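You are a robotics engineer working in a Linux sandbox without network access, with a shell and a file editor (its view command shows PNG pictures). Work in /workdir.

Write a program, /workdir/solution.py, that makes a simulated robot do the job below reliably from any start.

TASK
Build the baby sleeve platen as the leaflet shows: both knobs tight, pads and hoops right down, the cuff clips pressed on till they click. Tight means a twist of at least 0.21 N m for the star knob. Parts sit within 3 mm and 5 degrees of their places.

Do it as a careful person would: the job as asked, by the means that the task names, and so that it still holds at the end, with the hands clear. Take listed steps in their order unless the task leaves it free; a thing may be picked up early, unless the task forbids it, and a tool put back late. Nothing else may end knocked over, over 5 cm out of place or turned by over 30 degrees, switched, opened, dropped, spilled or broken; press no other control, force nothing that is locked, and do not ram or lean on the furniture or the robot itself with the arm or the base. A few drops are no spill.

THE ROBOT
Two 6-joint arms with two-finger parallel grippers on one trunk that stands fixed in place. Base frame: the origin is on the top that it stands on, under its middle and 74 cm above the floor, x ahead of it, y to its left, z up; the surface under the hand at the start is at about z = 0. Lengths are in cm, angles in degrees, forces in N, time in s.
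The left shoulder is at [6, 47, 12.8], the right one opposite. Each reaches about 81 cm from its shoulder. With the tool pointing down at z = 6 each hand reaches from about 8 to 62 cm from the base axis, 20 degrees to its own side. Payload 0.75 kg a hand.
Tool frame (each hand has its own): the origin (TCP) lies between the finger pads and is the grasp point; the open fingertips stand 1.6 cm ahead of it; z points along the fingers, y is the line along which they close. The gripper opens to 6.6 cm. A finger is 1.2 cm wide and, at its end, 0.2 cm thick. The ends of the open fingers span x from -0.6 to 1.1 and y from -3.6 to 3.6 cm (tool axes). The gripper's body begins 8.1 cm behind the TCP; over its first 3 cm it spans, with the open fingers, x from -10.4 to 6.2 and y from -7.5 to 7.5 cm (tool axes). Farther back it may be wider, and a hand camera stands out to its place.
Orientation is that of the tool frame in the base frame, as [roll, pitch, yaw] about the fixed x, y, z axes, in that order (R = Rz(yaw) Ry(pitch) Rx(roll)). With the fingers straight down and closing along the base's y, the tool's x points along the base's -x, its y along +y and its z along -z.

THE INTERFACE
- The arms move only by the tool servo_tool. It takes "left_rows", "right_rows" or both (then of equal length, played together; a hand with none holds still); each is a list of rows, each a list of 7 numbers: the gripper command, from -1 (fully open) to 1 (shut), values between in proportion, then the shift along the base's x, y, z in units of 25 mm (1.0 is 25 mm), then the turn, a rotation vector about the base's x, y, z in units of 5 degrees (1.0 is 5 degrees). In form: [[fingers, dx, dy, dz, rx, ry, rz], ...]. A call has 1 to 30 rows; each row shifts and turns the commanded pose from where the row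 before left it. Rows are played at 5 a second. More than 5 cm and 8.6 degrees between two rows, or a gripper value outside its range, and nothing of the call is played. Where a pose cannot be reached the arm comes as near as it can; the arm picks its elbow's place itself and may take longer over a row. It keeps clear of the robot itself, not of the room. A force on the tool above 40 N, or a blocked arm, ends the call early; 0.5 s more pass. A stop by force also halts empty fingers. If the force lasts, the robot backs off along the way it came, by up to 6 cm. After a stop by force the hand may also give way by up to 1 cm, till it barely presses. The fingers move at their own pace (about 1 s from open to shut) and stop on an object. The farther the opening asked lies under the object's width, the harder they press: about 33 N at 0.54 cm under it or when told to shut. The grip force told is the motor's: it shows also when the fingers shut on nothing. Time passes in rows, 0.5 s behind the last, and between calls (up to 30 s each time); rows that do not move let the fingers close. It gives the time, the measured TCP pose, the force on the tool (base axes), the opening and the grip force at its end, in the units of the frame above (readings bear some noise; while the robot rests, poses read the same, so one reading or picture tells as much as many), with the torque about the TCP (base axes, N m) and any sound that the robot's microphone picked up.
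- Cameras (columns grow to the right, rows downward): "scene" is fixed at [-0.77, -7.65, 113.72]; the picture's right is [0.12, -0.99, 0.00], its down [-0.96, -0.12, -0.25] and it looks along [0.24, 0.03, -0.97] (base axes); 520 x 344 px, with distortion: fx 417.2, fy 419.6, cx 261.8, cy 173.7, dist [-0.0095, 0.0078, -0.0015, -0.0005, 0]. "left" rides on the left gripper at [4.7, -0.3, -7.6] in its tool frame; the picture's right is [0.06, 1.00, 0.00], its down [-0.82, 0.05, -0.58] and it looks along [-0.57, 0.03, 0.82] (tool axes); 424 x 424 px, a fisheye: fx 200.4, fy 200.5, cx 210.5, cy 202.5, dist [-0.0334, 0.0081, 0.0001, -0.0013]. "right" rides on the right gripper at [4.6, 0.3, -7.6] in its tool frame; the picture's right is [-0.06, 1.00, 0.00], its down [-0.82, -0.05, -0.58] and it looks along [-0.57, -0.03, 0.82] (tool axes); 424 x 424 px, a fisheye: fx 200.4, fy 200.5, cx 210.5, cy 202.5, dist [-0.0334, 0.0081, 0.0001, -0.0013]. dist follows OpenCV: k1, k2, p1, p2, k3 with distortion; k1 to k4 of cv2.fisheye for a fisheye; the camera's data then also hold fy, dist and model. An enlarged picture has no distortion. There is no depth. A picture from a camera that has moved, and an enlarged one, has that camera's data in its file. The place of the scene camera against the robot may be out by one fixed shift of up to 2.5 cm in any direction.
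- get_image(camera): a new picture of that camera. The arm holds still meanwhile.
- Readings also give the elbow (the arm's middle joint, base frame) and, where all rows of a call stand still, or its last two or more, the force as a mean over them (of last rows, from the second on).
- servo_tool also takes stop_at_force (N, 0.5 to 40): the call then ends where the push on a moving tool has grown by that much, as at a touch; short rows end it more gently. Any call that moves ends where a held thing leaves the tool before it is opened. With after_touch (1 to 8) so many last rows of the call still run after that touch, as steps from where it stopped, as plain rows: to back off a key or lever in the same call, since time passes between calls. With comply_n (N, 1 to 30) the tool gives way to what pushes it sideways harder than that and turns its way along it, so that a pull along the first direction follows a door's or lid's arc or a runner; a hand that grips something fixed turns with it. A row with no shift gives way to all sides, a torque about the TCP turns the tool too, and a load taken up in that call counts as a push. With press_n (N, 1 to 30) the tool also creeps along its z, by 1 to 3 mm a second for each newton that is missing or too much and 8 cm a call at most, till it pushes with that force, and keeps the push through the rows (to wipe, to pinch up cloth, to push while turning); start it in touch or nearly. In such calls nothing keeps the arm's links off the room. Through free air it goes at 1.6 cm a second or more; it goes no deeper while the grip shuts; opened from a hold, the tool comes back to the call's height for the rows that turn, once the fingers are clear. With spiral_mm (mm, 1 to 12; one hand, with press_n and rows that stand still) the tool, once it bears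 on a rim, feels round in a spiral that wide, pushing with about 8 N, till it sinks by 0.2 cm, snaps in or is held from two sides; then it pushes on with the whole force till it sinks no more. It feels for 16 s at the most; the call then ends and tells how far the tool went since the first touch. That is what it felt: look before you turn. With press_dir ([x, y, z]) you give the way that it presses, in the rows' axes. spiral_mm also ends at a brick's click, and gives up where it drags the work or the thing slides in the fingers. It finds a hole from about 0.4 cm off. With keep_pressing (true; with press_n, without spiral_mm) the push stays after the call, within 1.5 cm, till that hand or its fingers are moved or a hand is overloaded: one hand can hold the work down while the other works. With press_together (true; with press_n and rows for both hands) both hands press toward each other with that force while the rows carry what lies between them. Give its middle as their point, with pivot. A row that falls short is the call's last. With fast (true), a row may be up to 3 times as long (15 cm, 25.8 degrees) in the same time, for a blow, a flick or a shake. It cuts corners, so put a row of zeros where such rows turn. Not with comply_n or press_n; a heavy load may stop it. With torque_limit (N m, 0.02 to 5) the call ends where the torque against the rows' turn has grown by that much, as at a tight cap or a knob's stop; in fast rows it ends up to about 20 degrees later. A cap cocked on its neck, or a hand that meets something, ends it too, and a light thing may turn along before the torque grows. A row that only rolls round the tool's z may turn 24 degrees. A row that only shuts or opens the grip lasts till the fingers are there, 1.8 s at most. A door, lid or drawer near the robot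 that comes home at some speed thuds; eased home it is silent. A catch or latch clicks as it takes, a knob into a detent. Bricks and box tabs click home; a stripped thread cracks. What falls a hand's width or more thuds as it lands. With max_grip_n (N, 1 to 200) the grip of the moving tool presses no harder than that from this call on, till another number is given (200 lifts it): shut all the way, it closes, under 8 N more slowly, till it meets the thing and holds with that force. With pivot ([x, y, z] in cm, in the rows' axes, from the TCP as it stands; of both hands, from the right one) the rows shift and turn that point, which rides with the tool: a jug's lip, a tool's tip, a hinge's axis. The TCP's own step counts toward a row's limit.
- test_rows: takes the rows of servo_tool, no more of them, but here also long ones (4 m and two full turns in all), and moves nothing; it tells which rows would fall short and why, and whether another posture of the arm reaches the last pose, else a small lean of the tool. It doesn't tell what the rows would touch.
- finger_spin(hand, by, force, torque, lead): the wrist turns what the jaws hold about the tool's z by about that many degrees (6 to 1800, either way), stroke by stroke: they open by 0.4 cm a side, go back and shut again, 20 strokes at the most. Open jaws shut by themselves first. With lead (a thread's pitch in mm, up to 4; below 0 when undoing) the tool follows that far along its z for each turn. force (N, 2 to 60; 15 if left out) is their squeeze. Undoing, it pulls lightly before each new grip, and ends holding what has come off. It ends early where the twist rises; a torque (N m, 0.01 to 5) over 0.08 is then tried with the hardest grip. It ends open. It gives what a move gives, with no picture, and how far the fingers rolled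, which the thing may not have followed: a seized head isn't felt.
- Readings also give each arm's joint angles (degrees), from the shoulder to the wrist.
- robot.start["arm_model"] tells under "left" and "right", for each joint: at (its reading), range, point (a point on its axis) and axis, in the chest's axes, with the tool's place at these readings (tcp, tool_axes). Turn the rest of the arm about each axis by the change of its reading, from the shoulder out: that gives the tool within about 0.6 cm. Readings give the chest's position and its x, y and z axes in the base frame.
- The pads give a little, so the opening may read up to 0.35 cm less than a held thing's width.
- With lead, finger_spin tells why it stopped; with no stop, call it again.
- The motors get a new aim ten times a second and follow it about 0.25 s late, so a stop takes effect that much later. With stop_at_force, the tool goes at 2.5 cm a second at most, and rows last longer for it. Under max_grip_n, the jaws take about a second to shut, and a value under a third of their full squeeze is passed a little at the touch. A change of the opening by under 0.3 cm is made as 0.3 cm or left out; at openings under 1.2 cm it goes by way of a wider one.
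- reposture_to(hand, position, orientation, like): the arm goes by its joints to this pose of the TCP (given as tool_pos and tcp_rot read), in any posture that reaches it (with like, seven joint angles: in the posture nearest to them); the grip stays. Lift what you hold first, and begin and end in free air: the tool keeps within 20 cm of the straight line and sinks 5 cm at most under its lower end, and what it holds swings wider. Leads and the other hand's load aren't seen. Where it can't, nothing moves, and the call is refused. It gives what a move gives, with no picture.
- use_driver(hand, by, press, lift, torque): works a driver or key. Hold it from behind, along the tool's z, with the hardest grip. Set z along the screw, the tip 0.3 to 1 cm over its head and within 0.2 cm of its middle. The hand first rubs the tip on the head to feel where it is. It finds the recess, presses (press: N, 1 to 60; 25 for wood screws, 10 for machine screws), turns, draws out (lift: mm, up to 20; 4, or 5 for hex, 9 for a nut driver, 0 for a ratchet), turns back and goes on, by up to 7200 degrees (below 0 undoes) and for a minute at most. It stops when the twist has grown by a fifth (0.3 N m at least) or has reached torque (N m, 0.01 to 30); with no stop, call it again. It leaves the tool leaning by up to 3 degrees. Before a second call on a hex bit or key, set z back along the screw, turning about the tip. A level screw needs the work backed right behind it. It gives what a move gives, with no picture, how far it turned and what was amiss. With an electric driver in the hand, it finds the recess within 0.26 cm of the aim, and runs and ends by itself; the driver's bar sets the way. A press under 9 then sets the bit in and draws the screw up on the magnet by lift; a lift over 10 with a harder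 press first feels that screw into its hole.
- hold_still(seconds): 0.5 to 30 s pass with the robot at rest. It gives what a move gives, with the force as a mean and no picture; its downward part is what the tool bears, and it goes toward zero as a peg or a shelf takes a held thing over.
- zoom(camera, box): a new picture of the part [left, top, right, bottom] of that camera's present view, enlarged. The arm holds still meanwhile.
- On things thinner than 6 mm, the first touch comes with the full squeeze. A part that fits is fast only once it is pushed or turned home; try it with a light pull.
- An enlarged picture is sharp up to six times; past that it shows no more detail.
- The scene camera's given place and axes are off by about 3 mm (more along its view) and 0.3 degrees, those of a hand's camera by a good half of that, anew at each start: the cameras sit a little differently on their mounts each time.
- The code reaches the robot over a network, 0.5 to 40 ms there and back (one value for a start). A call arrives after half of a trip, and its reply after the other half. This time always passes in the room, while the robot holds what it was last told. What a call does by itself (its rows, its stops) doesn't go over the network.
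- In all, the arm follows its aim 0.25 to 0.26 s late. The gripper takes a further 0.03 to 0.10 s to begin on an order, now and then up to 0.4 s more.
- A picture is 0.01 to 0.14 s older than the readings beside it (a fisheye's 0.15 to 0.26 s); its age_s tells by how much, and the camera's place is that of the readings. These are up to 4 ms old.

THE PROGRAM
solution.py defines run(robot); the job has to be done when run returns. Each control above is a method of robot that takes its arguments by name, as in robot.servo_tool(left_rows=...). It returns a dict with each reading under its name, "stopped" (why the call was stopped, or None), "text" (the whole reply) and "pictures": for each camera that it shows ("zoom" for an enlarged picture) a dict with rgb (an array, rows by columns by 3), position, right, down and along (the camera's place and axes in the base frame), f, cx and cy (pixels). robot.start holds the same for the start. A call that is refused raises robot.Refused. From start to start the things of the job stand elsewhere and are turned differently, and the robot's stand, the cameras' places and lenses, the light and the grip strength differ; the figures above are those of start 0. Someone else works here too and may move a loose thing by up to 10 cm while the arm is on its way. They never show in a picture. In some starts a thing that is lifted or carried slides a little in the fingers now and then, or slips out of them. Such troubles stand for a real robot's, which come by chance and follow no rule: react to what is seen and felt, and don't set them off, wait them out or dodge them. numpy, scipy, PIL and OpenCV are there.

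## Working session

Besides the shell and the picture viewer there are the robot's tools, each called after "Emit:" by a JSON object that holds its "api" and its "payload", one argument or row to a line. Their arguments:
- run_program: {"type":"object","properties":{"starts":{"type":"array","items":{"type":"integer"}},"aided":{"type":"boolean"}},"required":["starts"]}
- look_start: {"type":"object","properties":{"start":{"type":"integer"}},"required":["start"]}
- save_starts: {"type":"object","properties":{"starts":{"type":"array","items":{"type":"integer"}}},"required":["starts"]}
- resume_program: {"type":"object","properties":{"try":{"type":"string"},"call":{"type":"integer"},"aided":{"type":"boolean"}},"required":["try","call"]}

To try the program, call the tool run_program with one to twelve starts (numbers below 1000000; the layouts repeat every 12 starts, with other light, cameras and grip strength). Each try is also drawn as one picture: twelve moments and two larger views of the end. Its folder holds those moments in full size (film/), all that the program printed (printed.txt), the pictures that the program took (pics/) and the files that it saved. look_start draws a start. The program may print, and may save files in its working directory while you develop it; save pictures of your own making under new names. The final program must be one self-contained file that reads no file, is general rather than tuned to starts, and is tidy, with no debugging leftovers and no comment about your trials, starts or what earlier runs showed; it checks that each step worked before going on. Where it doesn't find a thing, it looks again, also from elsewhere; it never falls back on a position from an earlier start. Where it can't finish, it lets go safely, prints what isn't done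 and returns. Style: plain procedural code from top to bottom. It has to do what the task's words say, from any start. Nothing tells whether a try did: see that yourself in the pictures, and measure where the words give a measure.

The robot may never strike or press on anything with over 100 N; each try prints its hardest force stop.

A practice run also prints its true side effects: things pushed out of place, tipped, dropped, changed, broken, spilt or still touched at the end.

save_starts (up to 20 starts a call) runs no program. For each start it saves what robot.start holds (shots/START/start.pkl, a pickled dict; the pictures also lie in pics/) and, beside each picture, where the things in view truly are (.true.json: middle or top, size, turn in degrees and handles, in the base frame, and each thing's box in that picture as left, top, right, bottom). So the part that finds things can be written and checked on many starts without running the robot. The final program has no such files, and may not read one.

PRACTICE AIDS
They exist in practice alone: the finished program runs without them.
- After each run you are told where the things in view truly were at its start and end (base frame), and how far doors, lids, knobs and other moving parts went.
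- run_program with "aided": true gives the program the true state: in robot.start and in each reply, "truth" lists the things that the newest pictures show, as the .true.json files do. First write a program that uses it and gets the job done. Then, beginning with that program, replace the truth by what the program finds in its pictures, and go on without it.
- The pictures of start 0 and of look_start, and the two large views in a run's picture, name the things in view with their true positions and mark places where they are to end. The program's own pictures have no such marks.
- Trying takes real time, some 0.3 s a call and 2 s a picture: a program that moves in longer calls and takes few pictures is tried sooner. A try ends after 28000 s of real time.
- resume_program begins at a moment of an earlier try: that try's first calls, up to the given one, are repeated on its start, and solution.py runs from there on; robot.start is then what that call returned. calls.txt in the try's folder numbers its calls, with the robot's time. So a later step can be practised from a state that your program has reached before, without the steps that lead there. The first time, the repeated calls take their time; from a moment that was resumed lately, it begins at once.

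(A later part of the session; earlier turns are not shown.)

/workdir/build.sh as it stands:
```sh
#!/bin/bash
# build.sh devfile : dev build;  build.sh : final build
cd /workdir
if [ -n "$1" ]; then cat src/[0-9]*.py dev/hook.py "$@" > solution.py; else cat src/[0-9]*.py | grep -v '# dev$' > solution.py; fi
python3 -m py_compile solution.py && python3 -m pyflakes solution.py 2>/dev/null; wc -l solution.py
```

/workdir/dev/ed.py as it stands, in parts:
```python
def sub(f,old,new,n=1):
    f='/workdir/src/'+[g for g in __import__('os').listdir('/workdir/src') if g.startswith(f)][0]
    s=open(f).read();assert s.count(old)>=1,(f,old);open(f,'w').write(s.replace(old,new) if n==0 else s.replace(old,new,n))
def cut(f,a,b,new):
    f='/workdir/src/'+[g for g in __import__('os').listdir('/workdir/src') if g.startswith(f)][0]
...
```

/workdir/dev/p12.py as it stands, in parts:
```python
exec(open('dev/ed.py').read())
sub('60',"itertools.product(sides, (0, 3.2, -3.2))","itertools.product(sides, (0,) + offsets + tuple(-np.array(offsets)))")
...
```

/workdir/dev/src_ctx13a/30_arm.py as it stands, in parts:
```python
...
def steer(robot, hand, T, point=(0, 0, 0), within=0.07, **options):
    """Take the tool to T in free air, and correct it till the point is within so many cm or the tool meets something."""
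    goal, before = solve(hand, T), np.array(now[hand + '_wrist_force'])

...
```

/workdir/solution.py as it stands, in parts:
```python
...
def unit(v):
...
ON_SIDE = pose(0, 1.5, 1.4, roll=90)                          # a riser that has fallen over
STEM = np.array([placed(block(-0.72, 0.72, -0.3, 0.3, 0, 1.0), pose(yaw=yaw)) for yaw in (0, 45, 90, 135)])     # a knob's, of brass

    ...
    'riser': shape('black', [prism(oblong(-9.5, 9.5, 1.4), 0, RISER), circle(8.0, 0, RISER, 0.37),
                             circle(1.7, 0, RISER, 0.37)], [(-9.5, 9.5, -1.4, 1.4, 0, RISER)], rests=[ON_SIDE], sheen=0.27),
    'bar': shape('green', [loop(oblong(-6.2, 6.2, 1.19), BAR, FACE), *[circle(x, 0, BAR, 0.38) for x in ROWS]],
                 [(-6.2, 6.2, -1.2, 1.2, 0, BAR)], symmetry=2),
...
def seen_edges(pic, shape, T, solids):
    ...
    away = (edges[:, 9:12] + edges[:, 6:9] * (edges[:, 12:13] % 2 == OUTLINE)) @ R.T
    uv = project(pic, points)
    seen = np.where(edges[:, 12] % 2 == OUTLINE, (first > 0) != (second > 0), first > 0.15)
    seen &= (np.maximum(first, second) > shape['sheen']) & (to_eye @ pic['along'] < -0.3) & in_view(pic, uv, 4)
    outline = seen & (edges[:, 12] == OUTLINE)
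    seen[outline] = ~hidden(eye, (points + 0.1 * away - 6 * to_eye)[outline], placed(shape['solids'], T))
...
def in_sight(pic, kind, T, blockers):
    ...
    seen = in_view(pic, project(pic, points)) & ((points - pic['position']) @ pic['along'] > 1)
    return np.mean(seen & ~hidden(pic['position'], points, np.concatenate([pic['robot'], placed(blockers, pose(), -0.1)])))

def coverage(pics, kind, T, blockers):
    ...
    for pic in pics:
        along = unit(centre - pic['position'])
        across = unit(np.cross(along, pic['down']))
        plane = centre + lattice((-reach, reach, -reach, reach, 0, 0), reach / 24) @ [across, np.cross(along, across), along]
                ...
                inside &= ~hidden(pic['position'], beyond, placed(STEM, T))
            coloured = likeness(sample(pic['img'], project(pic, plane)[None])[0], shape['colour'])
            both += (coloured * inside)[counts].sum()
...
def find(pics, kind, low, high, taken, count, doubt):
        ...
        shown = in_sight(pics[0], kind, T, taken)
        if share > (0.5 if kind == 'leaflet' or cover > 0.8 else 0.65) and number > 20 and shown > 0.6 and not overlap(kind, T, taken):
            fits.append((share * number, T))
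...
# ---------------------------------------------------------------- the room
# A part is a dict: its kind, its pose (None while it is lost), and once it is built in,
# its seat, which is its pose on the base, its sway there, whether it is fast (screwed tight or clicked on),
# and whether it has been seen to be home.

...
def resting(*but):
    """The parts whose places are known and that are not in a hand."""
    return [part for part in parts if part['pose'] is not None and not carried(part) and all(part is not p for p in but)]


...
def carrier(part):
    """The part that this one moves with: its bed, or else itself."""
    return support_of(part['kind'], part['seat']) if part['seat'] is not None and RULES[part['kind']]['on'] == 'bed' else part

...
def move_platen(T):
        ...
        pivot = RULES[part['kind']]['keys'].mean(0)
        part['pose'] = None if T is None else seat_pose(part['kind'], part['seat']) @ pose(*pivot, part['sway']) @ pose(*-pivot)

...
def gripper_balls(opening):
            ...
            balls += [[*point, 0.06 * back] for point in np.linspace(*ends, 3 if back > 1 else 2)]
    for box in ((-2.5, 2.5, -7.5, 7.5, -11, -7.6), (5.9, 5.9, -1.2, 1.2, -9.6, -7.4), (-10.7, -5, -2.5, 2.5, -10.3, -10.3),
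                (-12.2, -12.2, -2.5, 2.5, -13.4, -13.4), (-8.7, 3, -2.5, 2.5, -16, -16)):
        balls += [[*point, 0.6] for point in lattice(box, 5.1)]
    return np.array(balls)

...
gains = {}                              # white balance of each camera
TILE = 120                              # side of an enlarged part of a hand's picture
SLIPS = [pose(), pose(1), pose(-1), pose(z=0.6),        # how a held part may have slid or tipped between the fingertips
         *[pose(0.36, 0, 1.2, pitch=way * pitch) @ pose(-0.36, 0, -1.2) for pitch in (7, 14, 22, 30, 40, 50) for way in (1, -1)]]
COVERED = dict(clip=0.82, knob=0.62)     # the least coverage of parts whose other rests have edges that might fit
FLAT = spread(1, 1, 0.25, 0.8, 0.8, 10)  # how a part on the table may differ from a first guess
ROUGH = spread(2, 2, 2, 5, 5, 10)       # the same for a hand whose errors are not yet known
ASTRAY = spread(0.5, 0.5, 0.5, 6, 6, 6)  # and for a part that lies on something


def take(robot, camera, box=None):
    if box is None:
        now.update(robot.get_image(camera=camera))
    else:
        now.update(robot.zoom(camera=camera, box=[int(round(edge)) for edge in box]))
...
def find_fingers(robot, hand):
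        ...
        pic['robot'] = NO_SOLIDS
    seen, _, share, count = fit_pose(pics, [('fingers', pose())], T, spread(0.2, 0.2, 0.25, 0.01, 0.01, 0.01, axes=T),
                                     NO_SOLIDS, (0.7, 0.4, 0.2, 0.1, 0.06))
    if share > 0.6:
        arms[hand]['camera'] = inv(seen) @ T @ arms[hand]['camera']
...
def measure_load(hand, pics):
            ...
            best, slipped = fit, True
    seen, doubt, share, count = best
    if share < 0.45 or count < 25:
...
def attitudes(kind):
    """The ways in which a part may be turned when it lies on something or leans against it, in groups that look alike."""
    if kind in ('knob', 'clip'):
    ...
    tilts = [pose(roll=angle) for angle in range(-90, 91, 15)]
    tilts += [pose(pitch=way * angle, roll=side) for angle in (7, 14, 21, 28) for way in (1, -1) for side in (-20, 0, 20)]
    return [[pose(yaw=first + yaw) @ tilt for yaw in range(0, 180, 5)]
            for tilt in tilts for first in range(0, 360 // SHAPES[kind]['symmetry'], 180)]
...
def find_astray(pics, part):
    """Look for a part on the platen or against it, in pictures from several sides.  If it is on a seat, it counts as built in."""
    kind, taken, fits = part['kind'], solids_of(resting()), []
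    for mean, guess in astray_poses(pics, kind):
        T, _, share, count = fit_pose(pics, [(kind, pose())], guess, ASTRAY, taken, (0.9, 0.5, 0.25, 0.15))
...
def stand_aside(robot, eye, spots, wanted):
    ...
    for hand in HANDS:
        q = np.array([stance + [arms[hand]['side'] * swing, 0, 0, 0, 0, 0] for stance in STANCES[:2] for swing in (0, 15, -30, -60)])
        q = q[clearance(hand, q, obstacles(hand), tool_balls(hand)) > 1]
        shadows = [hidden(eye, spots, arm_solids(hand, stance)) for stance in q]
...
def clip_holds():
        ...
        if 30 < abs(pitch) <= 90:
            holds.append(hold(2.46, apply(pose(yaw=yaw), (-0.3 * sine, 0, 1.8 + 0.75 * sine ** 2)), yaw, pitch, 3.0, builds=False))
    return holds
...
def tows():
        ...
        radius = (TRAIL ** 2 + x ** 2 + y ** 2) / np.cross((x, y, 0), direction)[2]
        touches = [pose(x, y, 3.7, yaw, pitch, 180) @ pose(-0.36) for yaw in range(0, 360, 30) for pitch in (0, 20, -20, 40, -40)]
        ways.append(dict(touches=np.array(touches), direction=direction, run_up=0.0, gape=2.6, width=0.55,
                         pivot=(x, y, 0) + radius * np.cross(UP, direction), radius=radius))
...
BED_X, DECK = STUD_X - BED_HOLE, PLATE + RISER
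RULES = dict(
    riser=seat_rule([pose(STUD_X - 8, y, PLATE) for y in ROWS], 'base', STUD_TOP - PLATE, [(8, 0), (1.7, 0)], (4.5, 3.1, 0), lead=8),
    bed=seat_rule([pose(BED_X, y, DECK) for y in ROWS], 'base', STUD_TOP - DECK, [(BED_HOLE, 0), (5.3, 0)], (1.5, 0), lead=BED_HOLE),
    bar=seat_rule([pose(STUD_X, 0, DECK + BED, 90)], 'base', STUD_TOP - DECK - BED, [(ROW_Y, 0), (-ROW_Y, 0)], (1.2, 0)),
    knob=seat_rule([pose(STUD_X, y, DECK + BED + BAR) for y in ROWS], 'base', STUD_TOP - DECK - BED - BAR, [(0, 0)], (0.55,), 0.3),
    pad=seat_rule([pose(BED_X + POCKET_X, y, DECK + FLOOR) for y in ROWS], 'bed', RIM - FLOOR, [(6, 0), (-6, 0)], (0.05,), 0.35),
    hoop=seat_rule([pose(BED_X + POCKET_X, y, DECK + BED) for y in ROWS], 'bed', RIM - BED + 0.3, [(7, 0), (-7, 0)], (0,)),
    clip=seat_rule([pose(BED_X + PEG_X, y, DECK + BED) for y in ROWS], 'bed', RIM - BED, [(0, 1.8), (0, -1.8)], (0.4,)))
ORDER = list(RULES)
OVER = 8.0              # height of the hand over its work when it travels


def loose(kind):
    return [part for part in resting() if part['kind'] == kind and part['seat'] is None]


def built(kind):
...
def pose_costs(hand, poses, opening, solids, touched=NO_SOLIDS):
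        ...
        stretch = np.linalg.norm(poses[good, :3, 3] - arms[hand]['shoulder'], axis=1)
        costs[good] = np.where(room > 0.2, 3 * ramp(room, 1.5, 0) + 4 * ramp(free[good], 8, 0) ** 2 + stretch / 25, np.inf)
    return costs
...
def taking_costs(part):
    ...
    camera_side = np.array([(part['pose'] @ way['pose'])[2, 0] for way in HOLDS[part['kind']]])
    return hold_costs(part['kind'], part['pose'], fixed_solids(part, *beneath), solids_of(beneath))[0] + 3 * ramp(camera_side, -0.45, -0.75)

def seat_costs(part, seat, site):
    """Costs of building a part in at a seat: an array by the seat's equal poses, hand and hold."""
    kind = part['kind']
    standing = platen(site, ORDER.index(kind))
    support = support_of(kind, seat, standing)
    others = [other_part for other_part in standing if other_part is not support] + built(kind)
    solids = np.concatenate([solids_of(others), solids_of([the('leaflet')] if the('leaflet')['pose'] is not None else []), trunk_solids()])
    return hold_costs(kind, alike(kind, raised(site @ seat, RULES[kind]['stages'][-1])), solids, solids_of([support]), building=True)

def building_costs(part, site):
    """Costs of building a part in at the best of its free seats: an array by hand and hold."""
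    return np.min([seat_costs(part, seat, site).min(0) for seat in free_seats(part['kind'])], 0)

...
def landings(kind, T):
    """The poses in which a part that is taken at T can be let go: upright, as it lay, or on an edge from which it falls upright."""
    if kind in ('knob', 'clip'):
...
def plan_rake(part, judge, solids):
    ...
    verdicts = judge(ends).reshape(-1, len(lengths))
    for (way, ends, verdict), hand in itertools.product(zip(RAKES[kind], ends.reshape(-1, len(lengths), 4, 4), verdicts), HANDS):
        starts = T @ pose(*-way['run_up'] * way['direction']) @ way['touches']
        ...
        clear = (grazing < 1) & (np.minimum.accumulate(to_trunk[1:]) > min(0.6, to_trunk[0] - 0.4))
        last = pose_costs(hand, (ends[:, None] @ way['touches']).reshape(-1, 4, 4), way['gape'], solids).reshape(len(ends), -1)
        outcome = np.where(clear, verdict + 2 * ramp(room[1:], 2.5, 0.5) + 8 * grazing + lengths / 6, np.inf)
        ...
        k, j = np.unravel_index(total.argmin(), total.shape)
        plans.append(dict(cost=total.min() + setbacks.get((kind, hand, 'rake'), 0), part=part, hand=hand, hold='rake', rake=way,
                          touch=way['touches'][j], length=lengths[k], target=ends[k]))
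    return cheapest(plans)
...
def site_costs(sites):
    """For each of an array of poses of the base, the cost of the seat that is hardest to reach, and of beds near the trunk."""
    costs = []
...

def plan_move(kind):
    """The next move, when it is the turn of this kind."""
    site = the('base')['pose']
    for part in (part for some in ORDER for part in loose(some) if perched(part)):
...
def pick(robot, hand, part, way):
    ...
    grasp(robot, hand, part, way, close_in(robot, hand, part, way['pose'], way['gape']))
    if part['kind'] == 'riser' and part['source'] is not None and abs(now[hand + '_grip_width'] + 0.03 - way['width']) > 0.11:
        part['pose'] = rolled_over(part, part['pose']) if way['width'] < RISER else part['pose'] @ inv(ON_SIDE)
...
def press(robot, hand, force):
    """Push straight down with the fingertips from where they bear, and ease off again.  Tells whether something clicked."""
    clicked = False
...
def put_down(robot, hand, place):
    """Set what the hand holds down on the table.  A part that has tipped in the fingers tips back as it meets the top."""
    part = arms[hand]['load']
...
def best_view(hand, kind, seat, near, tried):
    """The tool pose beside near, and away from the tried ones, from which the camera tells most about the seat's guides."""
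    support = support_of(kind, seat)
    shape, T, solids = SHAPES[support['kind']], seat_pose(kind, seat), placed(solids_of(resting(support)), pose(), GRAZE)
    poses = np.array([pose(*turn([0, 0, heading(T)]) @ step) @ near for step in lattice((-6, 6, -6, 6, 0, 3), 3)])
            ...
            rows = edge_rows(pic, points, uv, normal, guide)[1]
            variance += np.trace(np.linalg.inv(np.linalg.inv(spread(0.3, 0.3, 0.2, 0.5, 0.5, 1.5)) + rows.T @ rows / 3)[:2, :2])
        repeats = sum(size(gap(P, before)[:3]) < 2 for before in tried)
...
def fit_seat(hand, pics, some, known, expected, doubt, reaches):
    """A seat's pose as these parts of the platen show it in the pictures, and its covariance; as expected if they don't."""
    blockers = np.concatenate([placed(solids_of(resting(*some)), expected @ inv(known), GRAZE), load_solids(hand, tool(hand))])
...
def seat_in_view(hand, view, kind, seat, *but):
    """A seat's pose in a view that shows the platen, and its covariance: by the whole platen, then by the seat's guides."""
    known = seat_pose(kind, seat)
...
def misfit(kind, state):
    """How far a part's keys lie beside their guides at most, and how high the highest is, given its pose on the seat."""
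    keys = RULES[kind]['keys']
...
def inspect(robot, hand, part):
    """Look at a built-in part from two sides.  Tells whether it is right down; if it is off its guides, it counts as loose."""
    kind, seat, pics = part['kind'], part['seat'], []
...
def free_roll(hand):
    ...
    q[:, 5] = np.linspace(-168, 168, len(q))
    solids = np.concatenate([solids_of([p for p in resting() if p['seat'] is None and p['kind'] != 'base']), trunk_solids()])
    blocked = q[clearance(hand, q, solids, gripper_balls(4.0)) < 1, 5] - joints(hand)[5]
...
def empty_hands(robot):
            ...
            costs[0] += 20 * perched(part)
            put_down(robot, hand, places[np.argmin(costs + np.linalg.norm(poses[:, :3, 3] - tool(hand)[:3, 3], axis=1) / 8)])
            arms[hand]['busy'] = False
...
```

```bash
cd /workdir; cat > dev/tidy1.py <<'EOF'
exec(open('dev/ed.py').read())
sub('10',"""STEM = np.array([placed(block(-0.72, 0.72, -0.3, 0.3, 0, 1.0), pose(yaw=yaw)) for yaw in (0, 45, 90, 135)])     # a knob's, of brass""",
"""STEM = np.array([placed(block(-0.72, 0.72, -0.3, 0.3, 0, 1.0), pose(yaw=yaw))        # a knob's, of brass
                 for yaw in (0, 45, 90, 135)])""")
sub('10',"""circle(1.7, 0, RISER, 0.37)], [(-9.5, 9.5, -1.4, 1.4, 0, RISER)], rests=[ON_SIDE], sheen=0.27),""",
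"""circle(1.7, 0, RISER, 0.37)],
                   [(-9.5, 9.5, -1.4, 1.4, 0, RISER)], rests=[ON_SIDE], sheen=0.27),""")
sub('20',"""    return np.mean(seen & ~hidden(pic['position'], points, np.concatenate([pic['robot'], placed(blockers, pose(), -0.1)])))""",
"""    solids = np.concatenate([pic['robot'], placed(blockers, pose(), -0.1)])
    return np.mean(seen & ~hidden(pic['position'], points, solids))""")
cut('20',"""        along = unit(centre - pic['position'])
        across""","""            coloured = likeness(sample(pic['img'], project(pic, plane)""","""        eye = pic['position']
        along = unit(centre - eye)
        across = unit(np.cross(along, pic['down']))
        axes = np.array([across, np.cross(along, across), along])
        plane = centre + lattice((-reach, reach, -reach, reach, 0, 0), reach / 24) @ axes
        plane = plane[in_view(pic, project(pic, plane))]
        if len(plane):
            beyond = plane + reach * unit(plane - eye)
            inside = hidden(eye, beyond, placed(shape['solids'], T))
            counts = ~hidden(eye, plane, pic['robot']) & (inside | ~hidden(eye, beyond, blockers))
            if kind == 'knob' and apply(inv(T), eye)[2] < 1:
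                inside &= ~hidden(eye, beyond, placed(STEM, T))
""")
sub('20',"""        if share > (0.5 if kind == 'leaflet' or cover > 0.8 else 0.65) and number > 20 and shown > 0.6 and not overlap(kind, T, taken):""",
"""        enough = 0.5 if kind == 'leaflet' or cover > 0.8 else 0.65
        if share > enough and number > 20 and shown > 0.6 and not overlap(kind, T, taken):""")
sub('30','''"""Take the tool to T in free air, and correct it till the point is within so many cm or the tool meets something."""''',
'''"""Take the tool to T in free air; correct it till the point is within so many cm, or it meets something."""''')
sub('40',"""    return [part for part in parts if part['pose'] is not None and not carried(part) and all(part is not p for p in but)]""",
"""    return [part for part in parts
            if part['pose'] is not None and not carried(part) and all(part is not p for p in but)]""")
sub('40',"""    return support_of(part['kind'], part['seat']) if part['seat'] is not None and RULES[part['kind']]['on'] == 'bed' else part""",
"""    on_bed = part['seat'] is not None and RULES[part['kind']]['on'] == 'bed'
    return support_of(part['kind'], part['seat']) if on_bed else part""")
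sub('40',"""        part['pose'] = None if T is None else seat_pose(part['kind'], part['seat']) @ pose(*pivot, part['sway']) @ pose(*-pivot)""",
"""        swayed = pose(*pivot, part['sway']) @ pose(*-pivot)
        part['pose'] = None if T is None else seat_pose(part['kind'], part['seat']) @ swayed""")
cut('40',"""    for box in ((-2.5, 2.5, -7.5""","""        balls += [[*point, 0.6]""","""    for box in ((-2.5, 2.5, -7.5, 7.5, -11, -7.6), (5.9, 5.9, -1.2, 1.2, -9.6, -7.4),
                (-10.7, -5, -2.5, 2.5, -10.3, -10.3), (-12.2, -12.2, -2.5, 2.5, -13.4, -13.4),
                (-8.7, 3, -2.5, 2.5, -16, -16)):
""")
sub('40',"""# A part is a dict: its kind, its pose (None while it is lost), and once it is built in,
# its seat, which is its pose on the base, its sway there, whether it is fast (screwed tight or clicked on),
# and whether it has been seen to be home.""","""# A part is a dict: its kind, its pose (None while it is lost), and once it is built in,
# its seat, which is its pose on the base, its sway there, whether it is fast (screwed
# tight or clicked on), and whether it has been seen to be home.""")
cut('50',"""TILE = 120 ""","""def take(""","""TILE = 120                              # side of an enlarged part of a hand's picture
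COVERED = dict(clip=0.82, knob=0.62)    # the least coverage of parts whose other rests have edges that might fit

FLAT = spread(1, 1, 0.25, 0.8, 0.8, 10)     # how a part on the table may differ from a first guess
ROUGH = spread(2, 2, 2, 5, 5, 10)           # the same for a hand whose errors are not yet known
ASTRAY = spread(0.5, 0.5, 0.5, 6, 6, 6)     # and for a part that lies on something

# How a held part may have slid or tipped between the fingertips.
SLIPS = [pose(), pose(1), pose(-1), pose(z=0.6), *[pose(0.36, 0, 1.2, pitch=way * pitch) @ pose(-0.36, 0, -1.2)
                                                   for pitch in (7, 14, 22, 30, 40, 50) for way in (1, -1)]]


""")
sub('50',"""    seen, _, share, count = fit_pose(pics, [('fingers', pose())], T, spread(0.2, 0.2, 0.25, 0.01, 0.01, 0.01, axes=T),
                                     NO_SOLIDS, (0.7, 0.4, 0.2, 0.1, 0.06))
    print('  fingers', hand, (inv(T) @ seen)[:3, 3].round(2), round(share, 2), count)  # dev""",
"""    seen, _, share, _ = fit_pose(pics, [('fingers', pose())], T, spread(0.2, 0.2, 0.25, 0.01, 0.01, 0.01, axes=T),
                                 NO_SOLIDS, (0.7, 0.4, 0.2, 0.1, 0.06))
    print('  fingers', hand, (inv(T) @ seen)[:3, 3].round(2), round(share, 2))  # dev""")
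sub('50',"seen, doubt, share, count = best","seen, _, share, count = best")
sub('50',"""            uv = project(pic, points)
            if in_view(pic, uv).all() and not hidden(pic['position'], points, np.concatenate([pic['robot'], blockers])).any():
                hole, top = np.split(sample(pic['img'], uv[None])[0], 2)
                holes[end] += min(np.linalg.norm(hole - top.mean(0), axis=1).mean() / (size(top.mean(0)) + 10), 0.4) - 0.15""",
"""            uv, solids = project(pic, points), np.concatenate([pic['robot'], blockers])
            if in_view(pic, uv).all() and not hidden(pic['position'], points, solids).any():
                hole, top = np.split(sample(pic['img'], uv[None])[0], 2)
                contrast = np.linalg.norm(hole - top.mean(0), axis=1).mean() / (size(top.mean(0)) + 10)
                holes[end] += min(contrast, 0.4) - 0.15""")
sub('50','''"""The ways in which a part may be turned when it lies on something or leans against it, in groups that look alike."""''',
'''"""How a part may be turned when it lies on something or leans against it, in groups that look alike."""''')
sub('50','''"""Look for a part on the platen or against it, in pictures from several sides.  If it is on a seat, it counts as built in."""''',
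'''"""Look for a part on the platen or against it, in pictures from several sides.

    If it is on a seat, it counts as built in."""''')
sub('50',"""    tilts += [pose(pitch=way * angle, roll=side) for angle in (7, 14, 21, 28) for way in (1, -1) for side in (-20, 0, 20)]""",
"""    tilts += [pose(pitch=way * angle, roll=side)
              for angle in (7, 14, 21, 28) for way in (1, -1) for side in (-20, 0, 20)]""")
sub('50',"""for stance in STANCES[:2] for swing in (0, 15, -30, -60)])""","""
                      for stance in STANCES[:2] for swing in (0, 15, -30, -60)])""")
sub('50',"0, 0, 0, 0, 0] \n","0, 0, 0, 0, 0]\n")
sub('60',"""            holds.append(hold(2.46, apply(pose(yaw=yaw), (-0.3 * sine, 0, 1.8 + 0.75 * sine ** 2)), yaw, pitch, 3.0, builds=False))""",
"""            tip = apply(pose(yaw=yaw), (-0.3 * sine, 0, 1.8 + 0.75 * sine ** 2))
            holds.append(hold(2.46, tip, yaw, pitch, 3.0, builds=False))""")
sub('60',"""pose(-0.36) for yaw in range(0, 360, 30) for pitch in (0, 20, -20, 40, -40)]""","""pose(-0.36)
                   for yaw in range(0, 360, 30) for pitch in (0, 20, -20, 40, -40)]""")
cut('60',"RULES = dict(","ORDER = list","""RULES = dict(
    riser=seat_rule([pose(STUD_X - 8, y, PLATE) for y in ROWS], 'base',
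                    STUD_TOP - PLATE, [(8, 0), (1.7, 0)], (4.5, 3.1, 0), lead=8),
    bed=seat_rule([pose(BED_X, y, DECK) for y in ROWS], 'base',
                  STUD_TOP - DECK, [(BED_HOLE, 0), (5.3, 0)], (1.5, 0), lead=BED_HOLE),
    bar=seat_rule([pose(STUD_X, 0, DECK + BED, 90)], 'base',
                  STUD_TOP - DECK - BED, [(ROW_Y, 0), (-ROW_Y, 0)], (1.2, 0)),
    knob=seat_rule([pose(STUD_X, y, DECK + BED + BAR) for y in ROWS], 'base',
                   STUD_TOP - DECK - BED - BAR, [(0, 0)], (0.55,), 0.3),
    pad=seat_rule([pose(BED_X + POCKET_X, y, DECK + FLOOR) for y in ROWS], 'bed',
                  RIM - FLOOR, [(6, 0), (-6, 0)], (0.05,), 0.35),
    hoop=seat_rule([pose(BED_X + POCKET_X, y, DECK + BED) for y in ROWS], 'bed',
                   RIM - BED + 0.3, [(7, 0), (-7, 0)], (0,)),
    clip=seat_rule([pose(BED_X + PEG_X, y, DECK + BED) for y in ROWS], 'bed',
                   RIM - BED, [(0, 1.8), (0, -1.8)], (0.4,)))
""")
sub('60',"""        costs[good] = np.where(room > 0.2, 3 * ramp(room, 1.5, 0) + 4 * ramp(free[good], 8, 0) ** 2 + stretch / 25, np.inf)""",
"""        awkward = 3 * ramp(room, 1.5, 0) + 4 * ramp(free[good], 8, 0) ** 2 + stretch / 25
        costs[good] = np.where(room > 0.2, awkward, np.inf)""")
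sub('60',"""    return hold_costs(part['kind'], part['pose'], fixed_solids(part, *beneath), solids_of(beneath))[0] + 3 * ramp(camera_side, -0.45, -0.75)""",
"""    costs = hold_costs(part['kind'], part['pose'], fixed_solids(part, *beneath), solids_of(beneath))[0]
    return costs + 3 * ramp(camera_side, -0.45, -0.75)""")
cut('60',"""    solids = np.concatenate([solids_of(others), solids_of([the('leaflet')]""","""

def building_costs""","""    others += [other_part for other_part in resting() if other_part['kind'] == 'leaflet']
    poses = alike(kind, raised(site @ seat, RULES[kind]['stages'][-1]))
    solids = np.concatenate([solids_of(others), trunk_solids()])
    return hold_costs(kind, poses, solids, solids_of([support]), building=True)
""")
sub('60','''"""The poses in which a part that is taken at T can be let go: upright, as it lay, or on an edge from which it falls upright."""''',
'''"""The poses in which a part that is taken at T can be let go.

    Upright, as it lay, or on an edge from which it falls upright."""''')
sub('60',"""    for (way, ends, verdict), hand in itertools.product(zip(RAKES[kind], ends.reshape(-1, len(lengths), 4, 4), verdicts), HANDS):""",
"""    choices = zip(RAKES[kind], ends.reshape(-1, len(lengths), 4, 4), verdicts)
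    for (way, ends, verdict), hand in itertools.product(choices, HANDS):""")
sub('60',"""        last = pose_costs(hand, (ends[:, None] @ way['touches']).reshape(-1, 4, 4), way['gape'], solids).reshape(len(ends), -1)""",
"""        finishes = (ends[:, None] @ way['touches']).reshape(-1, 4, 4)
        last = pose_costs(hand, finishes, way['gape'], solids).reshape(len(ends), -1)""")
sub('60',"""part=part, hand=hand, hold='rake', rake=way,
                          touch=""","""part=part, hand=hand, hold='rake',
                          rake=way, touch=""")
sub('60','''"""For each of an array of poses of the base, the cost of the seat that is hardest to reach, and of beds near the trunk."""''',
'''"""For each of an array of poses of the base, the cost of its most awkward seat, and of beds near the trunk."""''')
cut('60',"""    kind = part['kind']
    beneath = [p for p in resting() if in_platen(p)""","""

def plan_move""","""    kind, plans = part['kind'], []
    beneath = [p for p in filter(in_platen, resting())
               if p['seat'] is None or abs(p['seat'][1, 3] - part['seat'][1, 3]) < 6]
    solids, touched = fixed_solids(*beneath), solids_of(beneath)
    for hand, (k, way) in itertools.product(HANDS, enumerate(FASTENINGS[kind])):
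        cost = pose_costs(hand, (part['pose'] @ way['pose'])[None], way['gape'], solids, touched)[0]
        cost += way['cost'] + setbacks.get((kind, hand, ('fasten', k)), 0)
        plans.append(dict(cost=cost, part=part, hand=hand, hold=('fasten', k), way=way))
    return cheapest(plans)
""")
sub('70',"""    if part['kind'] == 'riser' and part['source'] is not None and abs(now[hand + '_grip_width'] + 0.03 - way['width']) > 0.11:""",
"""    other_width = abs(now[hand + '_grip_width'] + 0.03 - way['width']) > 0.11
    if part['kind'] == 'riser' and part['source'] is not None and other_width:""")
sub('70','''"""Push straight down with the fingertips from where they bear, and ease off again.  Tells whether something clicked."""''',
'''"""Push straight down with the fingertips from where they bear, and ease off again.  Tells whether it clicked."""''')
sub('70','''"""Set what the hand holds down on the table.  A part that has tipped in the fingers tips back as it meets the top."""''',
'''"""Set what the hand holds down on the table.  A part that has tipped in the fingers tips back as it lands."""''')
sub('70','''"""The tool pose beside near, and away from the tried ones, from which the camera tells most about the seat's guides."""''',
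'''"""The tool pose beside near, and away from the tried ones, from which the camera sees the seat's guides best."""''')
sub('70',"""    shape, T, solids = SHAPES[support['kind']], seat_pose(kind, seat), placed(solids_of(resting(support)), pose(), GRAZE)""",
"""    shape, T = SHAPES[support['kind']], seat_pose(kind, seat)
    solids = placed(solids_of(resting(support)), pose(), GRAZE)""")
sub('70',"""            variance += np.trace(np.linalg.inv(np.linalg.inv(spread(0.3, 0.3, 0.2, 0.5, 0.5, 1.5)) + rows.T @ rows / 3)[:2, :2])""",
"""            information = np.linalg.inv(spread(0.3, 0.3, 0.2, 0.5, 0.5, 1.5)) + rows.T @ rows / 3
            variance += np.trace(np.linalg.inv(information)[:2, :2])""")
sub('70','''"""A seat's pose as these parts of the platen show it in the pictures, and its covariance; as expected if they don't."""''',
'''"""A seat's pose as these parts of the platen show it, and its covariance; as expected if they don't."""''')
sub('70','''"""A seat's pose in a view that shows the platen, and its covariance: by the whole platen, then by the seat's guides."""''',
'''"""A seat's pose in a view that shows the platen, and its covariance: by the whole platen, then by its guides."""''')
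sub('70','''"""How far a part's keys lie beside their guides at most, and how high the highest is, given its pose on the seat."""''',
'''"""For a part's pose on its seat, how far its keys lie beside their guides at most, and how high."""''')
sub('70','''"""Look at a built-in part from two sides.  Tells whether it is right down; if it is off its guides, it counts as loose."""''',
'''"""Look at a built-in part from two sides.  Tells whether it is right down.

    If it is off its guides, it counts as loose."""''')
sub('70',"""    solids = np.concatenate([solids_of([p for p in resting() if p['seat'] is None and p['kind'] != 'base']), trunk_solids()])""",
"""    solids = fixed_solids(*filter(in_platen, parts))""")
sub('80',"""            put_down(robot, hand, places[np.argmin(costs + np.linalg.norm(poses[:, :3, 3] - tool(hand)[:3, 3], axis=1) / 8)])""",
"""            costs += np.linalg.norm(poses[:, :3, 3] - tool(hand)[:3, 3], axis=1) / 8
            put_down(robot, hand, places[np.argmin(costs)])""")
EOF
python3 dev/tidy1.py && python3 dev/wrap.py go | grep -A2 NO; grep -n '.\{121,\}' src/*.py | grep -v '# dev$'; grep -n ' $' src/*.py; ./build.sh; python3 -m pyflakes solution.py; grep -n "^def \|^class " solution.py | wc -l; python3 - <<'EOF'
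import re
s=open('/workdir/solution.py').read()
print(len(s)); print([m.start() for m in re.finditer(r'\n\n\n\n',s)])
for m in re.finditer(r'(.*\n)(.*\n)(# -{20,}.*)\n',s): print(repr(m.group(1)[-20:]),repr(m.group(2)),m.group(3)[-25:])
print(repr(s[-100:]))
EOF
```

```text
2595 solution.py
223
124554
[]
'\n' '\n' ------------------- poses
'\n' '\n' ------------------ shapes
'\n' '\n' ---------------- pictures
'\n' '\n' ------------ edge fitting
'\n' '\n' ---------- finding things
'    found.append(T)\n' '    return found[:count]\n' ---------- arm kinematics
'\n' '\n'  where the arms truly are
'\n' '\n' ------------------ moving
'\n' '\n' ---------------- the room
'\n' '\n' ------------------ routes
'\n' '\n' king with a hand's camera
'\n' '\n' ----- searching the table
'\n' '\n' --------- holds and seats
'\n' '\n' ---------------- planning
'\n' '\n' - taking and putting down
'\n' '\n' ------------- building in
'\n' '\n' ----------------- the job
"t:\n            print('Not done: %d of the %ss, not built in or not seen to be home' % (left, kind))\n"
python3.13: No module named pyflakes
```

```bash
cd /workdir; printf '\n\n' | cat - src/30_arm.py > /tmp/a && mv /tmp/a src/30_arm.py; ./build.sh; cat > dev/names.py <<'EOF'
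import symtable,builtins,ast
s=open('/workdir/solution.py').read()
top=symtable.symtable(s,'s','exec')
G={x.get_name() for x in top.get_symbols() if x.is_assigned() or x.is_imported() or x.is_namespace()}|set(dir(builtins))
used=set()
def walk(t):
    for x in t.get_symbols():
        if x.is_referenced() and (x.is_global() or t is top):
            used.add(x.get_name())
            if x.get_name() not in G:print('undefined',t.get_name(),x.get_name())
    for c in t.get_children():walk(c)
walk(top)
print('unused top',[g for g in G-used-set(dir(builtins))])
for f in ast.walk(ast.parse(s)):
    if isinstance(f,ast.FunctionDef):
        st={n.id for n in ast.walk(f) if isinstance(n,ast.Name) and isinstance(n.ctx,ast.Store)}|{a.arg for a in f.args.args}
        ld={n.id for n in ast.walk(f) if isinstance(n,ast.Name) and isinstance(n.ctx,ast.Load)}
        if st-ld-{'_'}:print('unused local',f.name,st-ld-{'_'})
EOF
python3 dev/names.py; grep -n "dev\b\|record(\|checkpoint\|truths\|remarks\|print(" solution.py; python3 -c "import solution"
```

```text
2597 solution.py
unused top ['POCKET_X', 'run', 'BED_X']
1861:def footprint(site):
1883:    solids = np.concatenate([fixed_solids(part), placed(footprint(site), pose(), 1.5)])
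1967:        clear = distances(hulls_at(kind, poses), footprint(site)).min(-1) > 1.2
2000:    room = distances(hulls_at(kind, part['pose']), footprint(site)).min()
2572:            print('Trying again:', trouble)
2587:            print('While clearing the hands:', trouble)
2597:            print('Not done: %d of the %ss, not built in or not seen to be home' % (left, kind))
```

```bash
cd /workdir; cat sims.sh; (time ./sims.sh 3) 2>&1 | tail -30; ./build.sh
```

```text
#!/bin/bash
echo "$@" | tr ' ' '\n' | OMP_NUM_THREADS=1 OPENBLAS_NUM_THREADS=1 xargs -P2 -n1 python3 dev/sim.py > /tmp/sims.txt
sort -n /tmp/sims.txt | awk '{n=gsub(/\[[a-z]/,"&"); r=gsub(/RAKE/,"&"); printf "%s:%s/%d/%d ", $1,$2,n,r}'; echo; grep FAIL /tmp/sims.txt | sed -e 's/ (*[0-9]*)//g' | cut -c1-420
3:OK/4/1 

real	0m31.736s
user	0m29.873s
sys	0m1.863s
2597 solution.py
```

Emit:
{"api": "run_program", "payload": {
  "starts": [68,69,70,71,72,73]
}}

```text
start 68: the program ran to its end; ended at 2738 s after 1817 calls; force stops 0; side effects: none; picture: runs/058_start68/film.png
truly, at the start (base frame, cm): platen base middle [25.5, 3.8, 3.2], turned -87.0 degrees; bed riser middle [48.1, 22.3, 1.5], turned -82.0 degrees; sleeve bed middle [8.2, 28.6, 0.8], turned -130.0 degrees; bed pad middle [28.3, 26.4, 0.5], turned -98.0 degrees; small hoop middle [38.7, 33.1, 0.7], turned -94.0 degrees; bed riser middle [27.5, -20.5, 1.5], turned -63.0 degrees; sleeve bed middle [11.6, -23.9, 0.8], turned 116.0 degrees; bed pad middle [38.0, -1.8, 0.5], turned -90.0 degrees; small hoop middle [55.4, -24.6, 0.7], turned -54.0 degrees; bridge bar middle [44.8, 3.9, 0.5], turned 20.0 degrees; cuff clip middle [27.7, 39.8, 0.8], turned -53.0 degrees; star knob middle [57.6, 35.9, 1.2],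 turned 55.0 degrees; cuff clip middle [35.4, -41.3, 0.8], turned -43.0 degrees; star knob middle [27.3, -42.1, 1.2], turned 5.0 degrees; leaflet middle [63.2, 7.0, 13.3], turned -87.0 degrees
truly, at the end (base frame, cm): platen base middle [25.4, 3.8, 3.2], turned -88.0 degrees; bed riser middle [21.0, 3.3, 2.5], turned -89.0 degrees; sleeve bed middle [20.7, 7.0, 4.8], turned -87.0 degrees; bed pad middle [29.6, 11.8, 5.7], turned 92.0 degrees; small hoop middle [20.5, 11.4, 5.1], turned -87.0 degrees; bed riser middle [29.9, 3.8, 2.5], turned -88.0 degrees; sleeve bed middle [29.7, 7.4, 4.8], turned -88.0 degrees; bed pad middle [20.5, 11.3, 5.7], turned -87.0 degrees; small hoop middle [29.5, 11.8, 5.1], turned -87.0 degrees; bridge bar middle [25.7, -4.5, 4.9], turned -88.0 degrees; cuff clip middle [21.1, -0.9, 5.8], turned 93.0 degrees; star knob middle [21.3, -4.6, 6.5], turned 28.0 degrees; cuff clip middle [30.1, -0.5, 5.8], turned -88.0 degrees; star knob middle [30.3, -4.3, 6.5], turned -104.0 degrees
Trying again: the hand can't get to the bed
Trying again: stopped in row 7 (right hand): the held thing left the tool; the commanded pose is now the measured one
Not done: 1 of the knobs, not built in or not seen to be home

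start 69: the program ran to its end; ended at 2512 s after 1814 calls; force stops 0; side effects: none; picture: runs/058_start69/film.png
truly, at the start (base frame, cm): platen base middle [24.5, -0.1, 3.2], turned -87.0 degrees; bed riser middle [9.3, 5.1, 1.5], turned -92.0 degrees; sleeve bed middle [8.3, 29.1, 0.8], turned 19.0 degrees; bed pad middle [37.2, 9.2, 0.5], turned -85.0 degrees; small hoop middle [44.4, 19.4, 0.7], turned 92.0 degrees; bed riser middle [25.5, -28.8, 1.5], turned -78.0 degrees; sleeve bed middle [6.7, -21.9, 0.8], turned -107.0 degrees; bed pad middle [45.2, -12.1, 0.5], turned 6.0 degrees; small hoop middle [39.9, -28.2, 0.7], turned -112.0 degrees; bridge bar middle [45.1, -5.5, 0.5], turned 78.0 degrees; cuff clip middle [34.7, 23.7, 0.8], turned 42.0 degrees; star knob middle [25.3, 35.6, 1.2], turned 129.0 degrees; cuff clip middle [26.9, -46.7, 0.8], turned -32.0 degrees; star knob middle [46.0, -50.2, 1.2], turned -47.0 degrees; leaflet middle [65.5, -1.7, 13.3], turned -93.0 degrees
truly, at the end (base frame, cm): platen base middle [24.4, -0.1, 3.2], turned -87.0 degrees; bed riser middle [19.9, -0.7, 2.5], turned -87.0 degrees; sleeve bed middle [19.8, 2.9, 4.8], turned -87.0 degrees; bed pad middle [28.5, 8.0, 5.7], turned -87.0 degrees; small hoop middle [19.5, 7.3, 5.1], turned -86.0 degrees; bed riser middle [28.9, -0.1, 2.5], turned -87.0 degrees; sleeve bed middle [28.8, 3.5, 4.8], turned -87.0 degrees; bed pad middle [19.5, 7.3, 5.7], turned 93.0 degrees; small hoop middle [28.5, 7.9, 5.1], turned -87.0 degrees; bridge bar middle [24.9, -8.4, 4.9], turned 93.0 degrees; cuff clip middle [20.2, -5.0, 5.8], turned 93.0 degrees; star knob middle [20.4, -8.6, 6.5], turned -33.0 degrees; cuff clip middle [29.2, -4.3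, 5.8], turned 93.0 degrees; star knob middle [29.4, -8.1, 6.5], turned 108.0 degrees
Trying again: stopped in row 5 (left hand): the held thing left the tool; the commanded pose is now the measured one
Trying again: stopped in row 5 (left hand): the held thing left the tool; the commanded pose is now the measured one

start 70: the program ran to its end; ended at 3000 s after 1969 calls; force stops 0; side effects: none; picture: runs/058_start70/film.png
truly, at the start (base frame, cm): platen base middle [26.2, -1.1, 3.2], turned -94.0 degrees; bed riser middle [9.2, 18.9, 1.5], turned 87.0 degrees; sleeve bed middle [23.6, 29.4, 0.8], turned -92.0 degrees; bed pad middle [45.5, 9.4, 0.5], turned 120.0 degrees; small hoop middle [51.0, 30.9, 0.7], turned 107.0 degrees; bed riser middle [18.8, -25.1, 1.5], turned -71.0 degrees; sleeve bed middle [3.7, -22.8, 0.8], turned 75.0 degrees; bed pad middle [38.0, -11.8, 0.5], turned -90.0 degrees; small hoop middle [45.6, -35.1, 0.7], turned -122.0 degrees; bridge bar middle [43.0, -17.3, 0.5], turned -5.0 degrees; cuff clip middle [35.0, 36.8, 0.8], turned 172.0 degrees; star knob middle [37.2, 27.2, 1.2], turned -173.0 degrees; cuff clip middle [39.1, -52.4, 0.8], turned -38.0 degrees; star knob middle [22.4, -42.1, 1.2], turned 179.0 degrees; leaflet middle [64.9, -5.1, 13.3], turned -89.0 degrees
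truly, at the end (base frame, cm): platen base middle [26.2, -1.2, 3.2], turned -94.0 degrees; bed riser middle [21.7, -1.0, 2.5], turned -94.0 degrees; sleeve bed middle [31.1, 1.8, 4.8], turned -95.0 degrees; bed pad middle [22.4, 6.9, 5.7], turned -94.0 degrees; small hoop middle [22.4, 7.0, 5.1], turned 86.0 degrees; bed riser middle [30.8, -1.7, 2.5], turned -94.0 degrees; sleeve bed middle [22.0, 2.6, 4.8], turned -94.0 degrees; bed pad middle [31.4, 6.2, 5.7], turned -95.0 degrees; small hoop middle [31.4, 6.2, 5.1], turned -95.0 degrees; bridge bar middle [25.7, -9.4, 4.9], turned -94.0 degrees; cuff clip middle [21.4, -5.3, 5.8], turned 86.0 degrees; star knob middle [30.1, -9.7, 6.5], turned 26.0 degrees; cuff clip middle [30.4, -6.1, 5.8], turned -95.0 degrees; star knob middle [21.2, -9.1, 6.5], turned -112.0 degrees

start 71: the program ran to its end; ended at 2349 s after 1667 calls; force stops 0; side effects: none; picture: runs/058_start71/film.png
truly, at the start (base frame, cm): platen base middle [17.3, 3.1, 3.2], turned 108.0 degrees; bed riser middle [29.7, 29.1, 1.5], turned -84.0 degrees; sleeve bed middle [20.4, 31.9, 0.8], turned -99.0 degrees; bed pad middle [32.0, 2.2, 0.5], turned -86.0 degrees; small hoop middle [42.5, 29.8, 0.7], turned -145.0 degrees; bed riser middle [45.4, -15.2, 1.5], turned -76.0 degrees; sleeve bed middle [50.3, -41.1, 0.8], turned -97.0 degrees; bed pad middle [38.0, -6.8, 0.5], turned -90.0 degrees; small hoop middle [31.0, -24.7, 0.7], turned -88.0 degrees; bridge bar middle [46.7, 4.8, 0.5], turned -141.0 degrees; cuff clip middle [42.8, 46.8, 0.8], turned -92.0 degrees; star knob middle [31.5, 42.9, 1.2], turned 140.0 degrees; cuff clip middle [14.1, -36.0, 0.8], turned 34.0 degrees; star knob middle [37.5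, -49.8, 1.2], turned 32.0 degrees; leaflet middle [65.7, 4.9, 13.3], turned -89.0 degrees
truly, at the end (base frame, cm): platen base middle [24.6, 11.9, 3.2], turned 111.0 degrees; bed riser middle [28.7, 13.7, 2.5], turned 111.0 degrees; sleeve bed middle [30.0, 10.4, 4.8], turned 111.0 degrees; bed pad middle [31.5, 6.3, 5.7], turned 111.0 degrees; small hoop middle [31.5, 6.3, 5.1], turned -69.0 degrees; sleeve bed middle [21.7, 7.2, 4.8], turned 111.0 degrees; bed pad middle [23.3, 3.1, 5.7], turned 112.0 degrees; small hoop middle [23.3, 3.1, 5.1], turned -69.0 degrees; bridge bar middle [21.6, 19.6, 4.9], turned 111.0 degrees; cuff clip middle [18.8, 14.6, 5.8], turned -69.0 degrees; star knob middle [17.4, 18.1, 6.5], turned 154.0 degrees; cuff clip middle [27.2, 17.8, 5.8], turned 111.0 degrees; star knob middle [25.9, 21.2, 6.5], turned 93.0 degrees
Trying again: the base won't slide
Trying again: the clip is not where it was

start 72: the program ran to its end; ended at 1700 s after 871 calls; force stops 0; side effects: none; picture: runs/058_start72/film.png
truly, at the start (base frame, cm): platen base middle [20.5, -1.9, 3.2], turned 94.0 degrees; bed riser middle [28.1, 26.2, 1.5], turned -87.0 degrees; sleeve bed middle [18.5, 25.5, 0.8], turned -81.0 degrees; bed pad middle [44.2, 3.2, 0.5], turned -171.0 degrees; small hoop middle [44.4, 30.7, 0.7], turned 171.0 degrees; bed riser middle [1.6, -26.8, 1.5], turned -70.0 degrees; sleeve bed middle [23.1, -33.6, 0.8], turned -85.0 degrees; bed pad middle [34.9, -15.5, 0.5], turned -100.0 degrees; small hoop middle [38.7, -35.5, 0.7], turned 175.0 degrees; bridge bar middle [42.7, -18.2, 0.5], turned -180.0 degrees; cuff clip middle [34.6, 42.1, 0.8], turned -172.0 degrees; star knob middle [46.5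, 46.5, 1.2], turned -146.0 degrees; cuff clip middle [38.8, -48.4, 0.8], turned -112.0 degrees; star knob middle [44.9, -48.5, 1.2], turned -3.0 degrees; folded teal shirt middle [36.2, 89.7, 6.5], turned -90.0 degrees; orange block middle [31.5, 89.5, 9.1], turned -86.0 degrees
truly, at the end (base frame, cm): platen base middle [26.6, -2.6, 3.2], turned 87.0 degrees; bed riser middle [31.1, -2.6, 2.5], turned 87.0 degrees; sleeve bed middle [18.5, 25.5, 0.8], turned -81.0 degrees; bed pad middle [44.2, 3.2, 0.5], turned -171.0 degrees; small hoop middle [44.4, 30.7, 0.7], turned 171.0 degrees; bed riser middle [5.9, -24.6, 1.5], turned -42.0 degrees; sleeve bed middle [23.1, -33.6, 0.8], turned -85.0 degrees; bed pad middle [15.5, -29.5, 0.5], turned -89.0 degrees; small hoop middle [38.7, -35.5, 0.7], turned 175.0 degrees; bridge bar middle [42.7, -18.2, 0.5], turned -180.0 degrees; cuff clip middle [34.6, 42.1, 0.8], turned -172.0 degrees; star knob middle [46.5, 46.5, 1.2], turned -146.0 degrees; cuff clip middle [38.8, -48.4, 0.8], turned -112.0 degrees; star knob middle [44.9, -48.5, 1.2], turned -3.0 degrees
Trying again: the base won't slide
Trying again: can't find a way to go on with the riser
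Trying again: can't find a way to go on with the riser
Trying again: can't find a way to go on with the riser
Trying again: can't find a way to go on with the riser
Trying again: can't find a way to go on with the riser
Trying again: can't find a way to go on with the riser
Not done: 1 of the risers, not built in or not seen to be home
Not done: 2 of the beds, not built in or not seen to be home
Not done: 1 of the bars, not built in or not seen to be home
Not done: 2 of the knobs, not built in or not seen to be home
Not done: 2 of the pads, not built in or not seen to be home
Not done: 2 of the hoops, not built in or not seen to be home
Not done: 2 of the clips, not built in or not seen to be home

start 73: the program ran to its end; ended at 2336 s after 1607 calls; force stops 0; side effects: none; picture: runs/058_start73/film.png
truly, at the start (base frame, cm): platen base middle [20.4, 7.0, 3.2], turned 40.0 degrees; bed riser middle [30.4, 33.6, 1.5], turned -103.0 degrees; sleeve bed middle [11.1, 29.4, 0.8], turned 175.0 degrees; bed pad middle [39.2, 15.0, 0.5], turned -90.0 degrees; small hoop middle [43.1, 33.4, 0.7], turned -129.0 degrees; bed riser middle [28.2, -17.7, 1.5], turned -66.0 degrees; sleeve bed middle [11.4, -26.4, 0.8], turned 122.0 degrees; bed pad middle [37.0, -3.4, 0.5], turned -91.0 degrees; small hoop middle [41.3, -23.0, 0.7], turned 93.0 degrees; bridge bar middle [45.5, 0.8, 0.5], turned 163.0 degrees; cuff clip middle [21.4, 50.2, 0.8], turned 50.0 degrees; star knob middle [42.4, 47.5, 1.2], turned -125.0 degrees; cuff clip middle [28.1, -34.9, 0.8], turned 79.0 degrees; star knob middle [49.5, -36.8, 1.2], turned -111.0 degrees; leaflet middle [63.1, 10.3, 13.3], turned -90.0 degrees
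truly, at the end (base frame, cm): platen base middle [22.2, 9.2, 3.2], turned 37.0 degrees; bed riser middle [19.7, 13.0, 2.5], turned 37.0 degrees; sleeve bed middle [16.9, 10.8, 4.8], turned 37.0 degrees; bed pad middle [13.4, 8.1, 5.7], turned 37.0 degrees; small hoop middle [13.4, 8.1, 5.1], turned 37.0 degrees; bed riser middle [25.1, 5.7, 2.5], turned 36.0 degrees; sleeve bed middle [22.2, 3.6, 4.8], turned 36.0 degrees; bed pad middle [18.7, 1.0, 5.7], turned -144.0 degrees; small hoop middle [18.7, 1.0, 5.1], turned -143.0 degrees; bridge bar middle [28.9, 14.1, 4.9], turned 36.0 degrees; cuff clip middle [23.2, 15.6, 5.8], turned 37.0 degrees; star knob middle [26.1, 17.7, 6.6], turned -110.0 degrees; cuff clip middle [28.6, 8.3, 5.8], turned -144.0 degrees; star knob middle [31.5, 10.5, 6.5], turned 98.0 degrees
Trying again: the base won't slide
```

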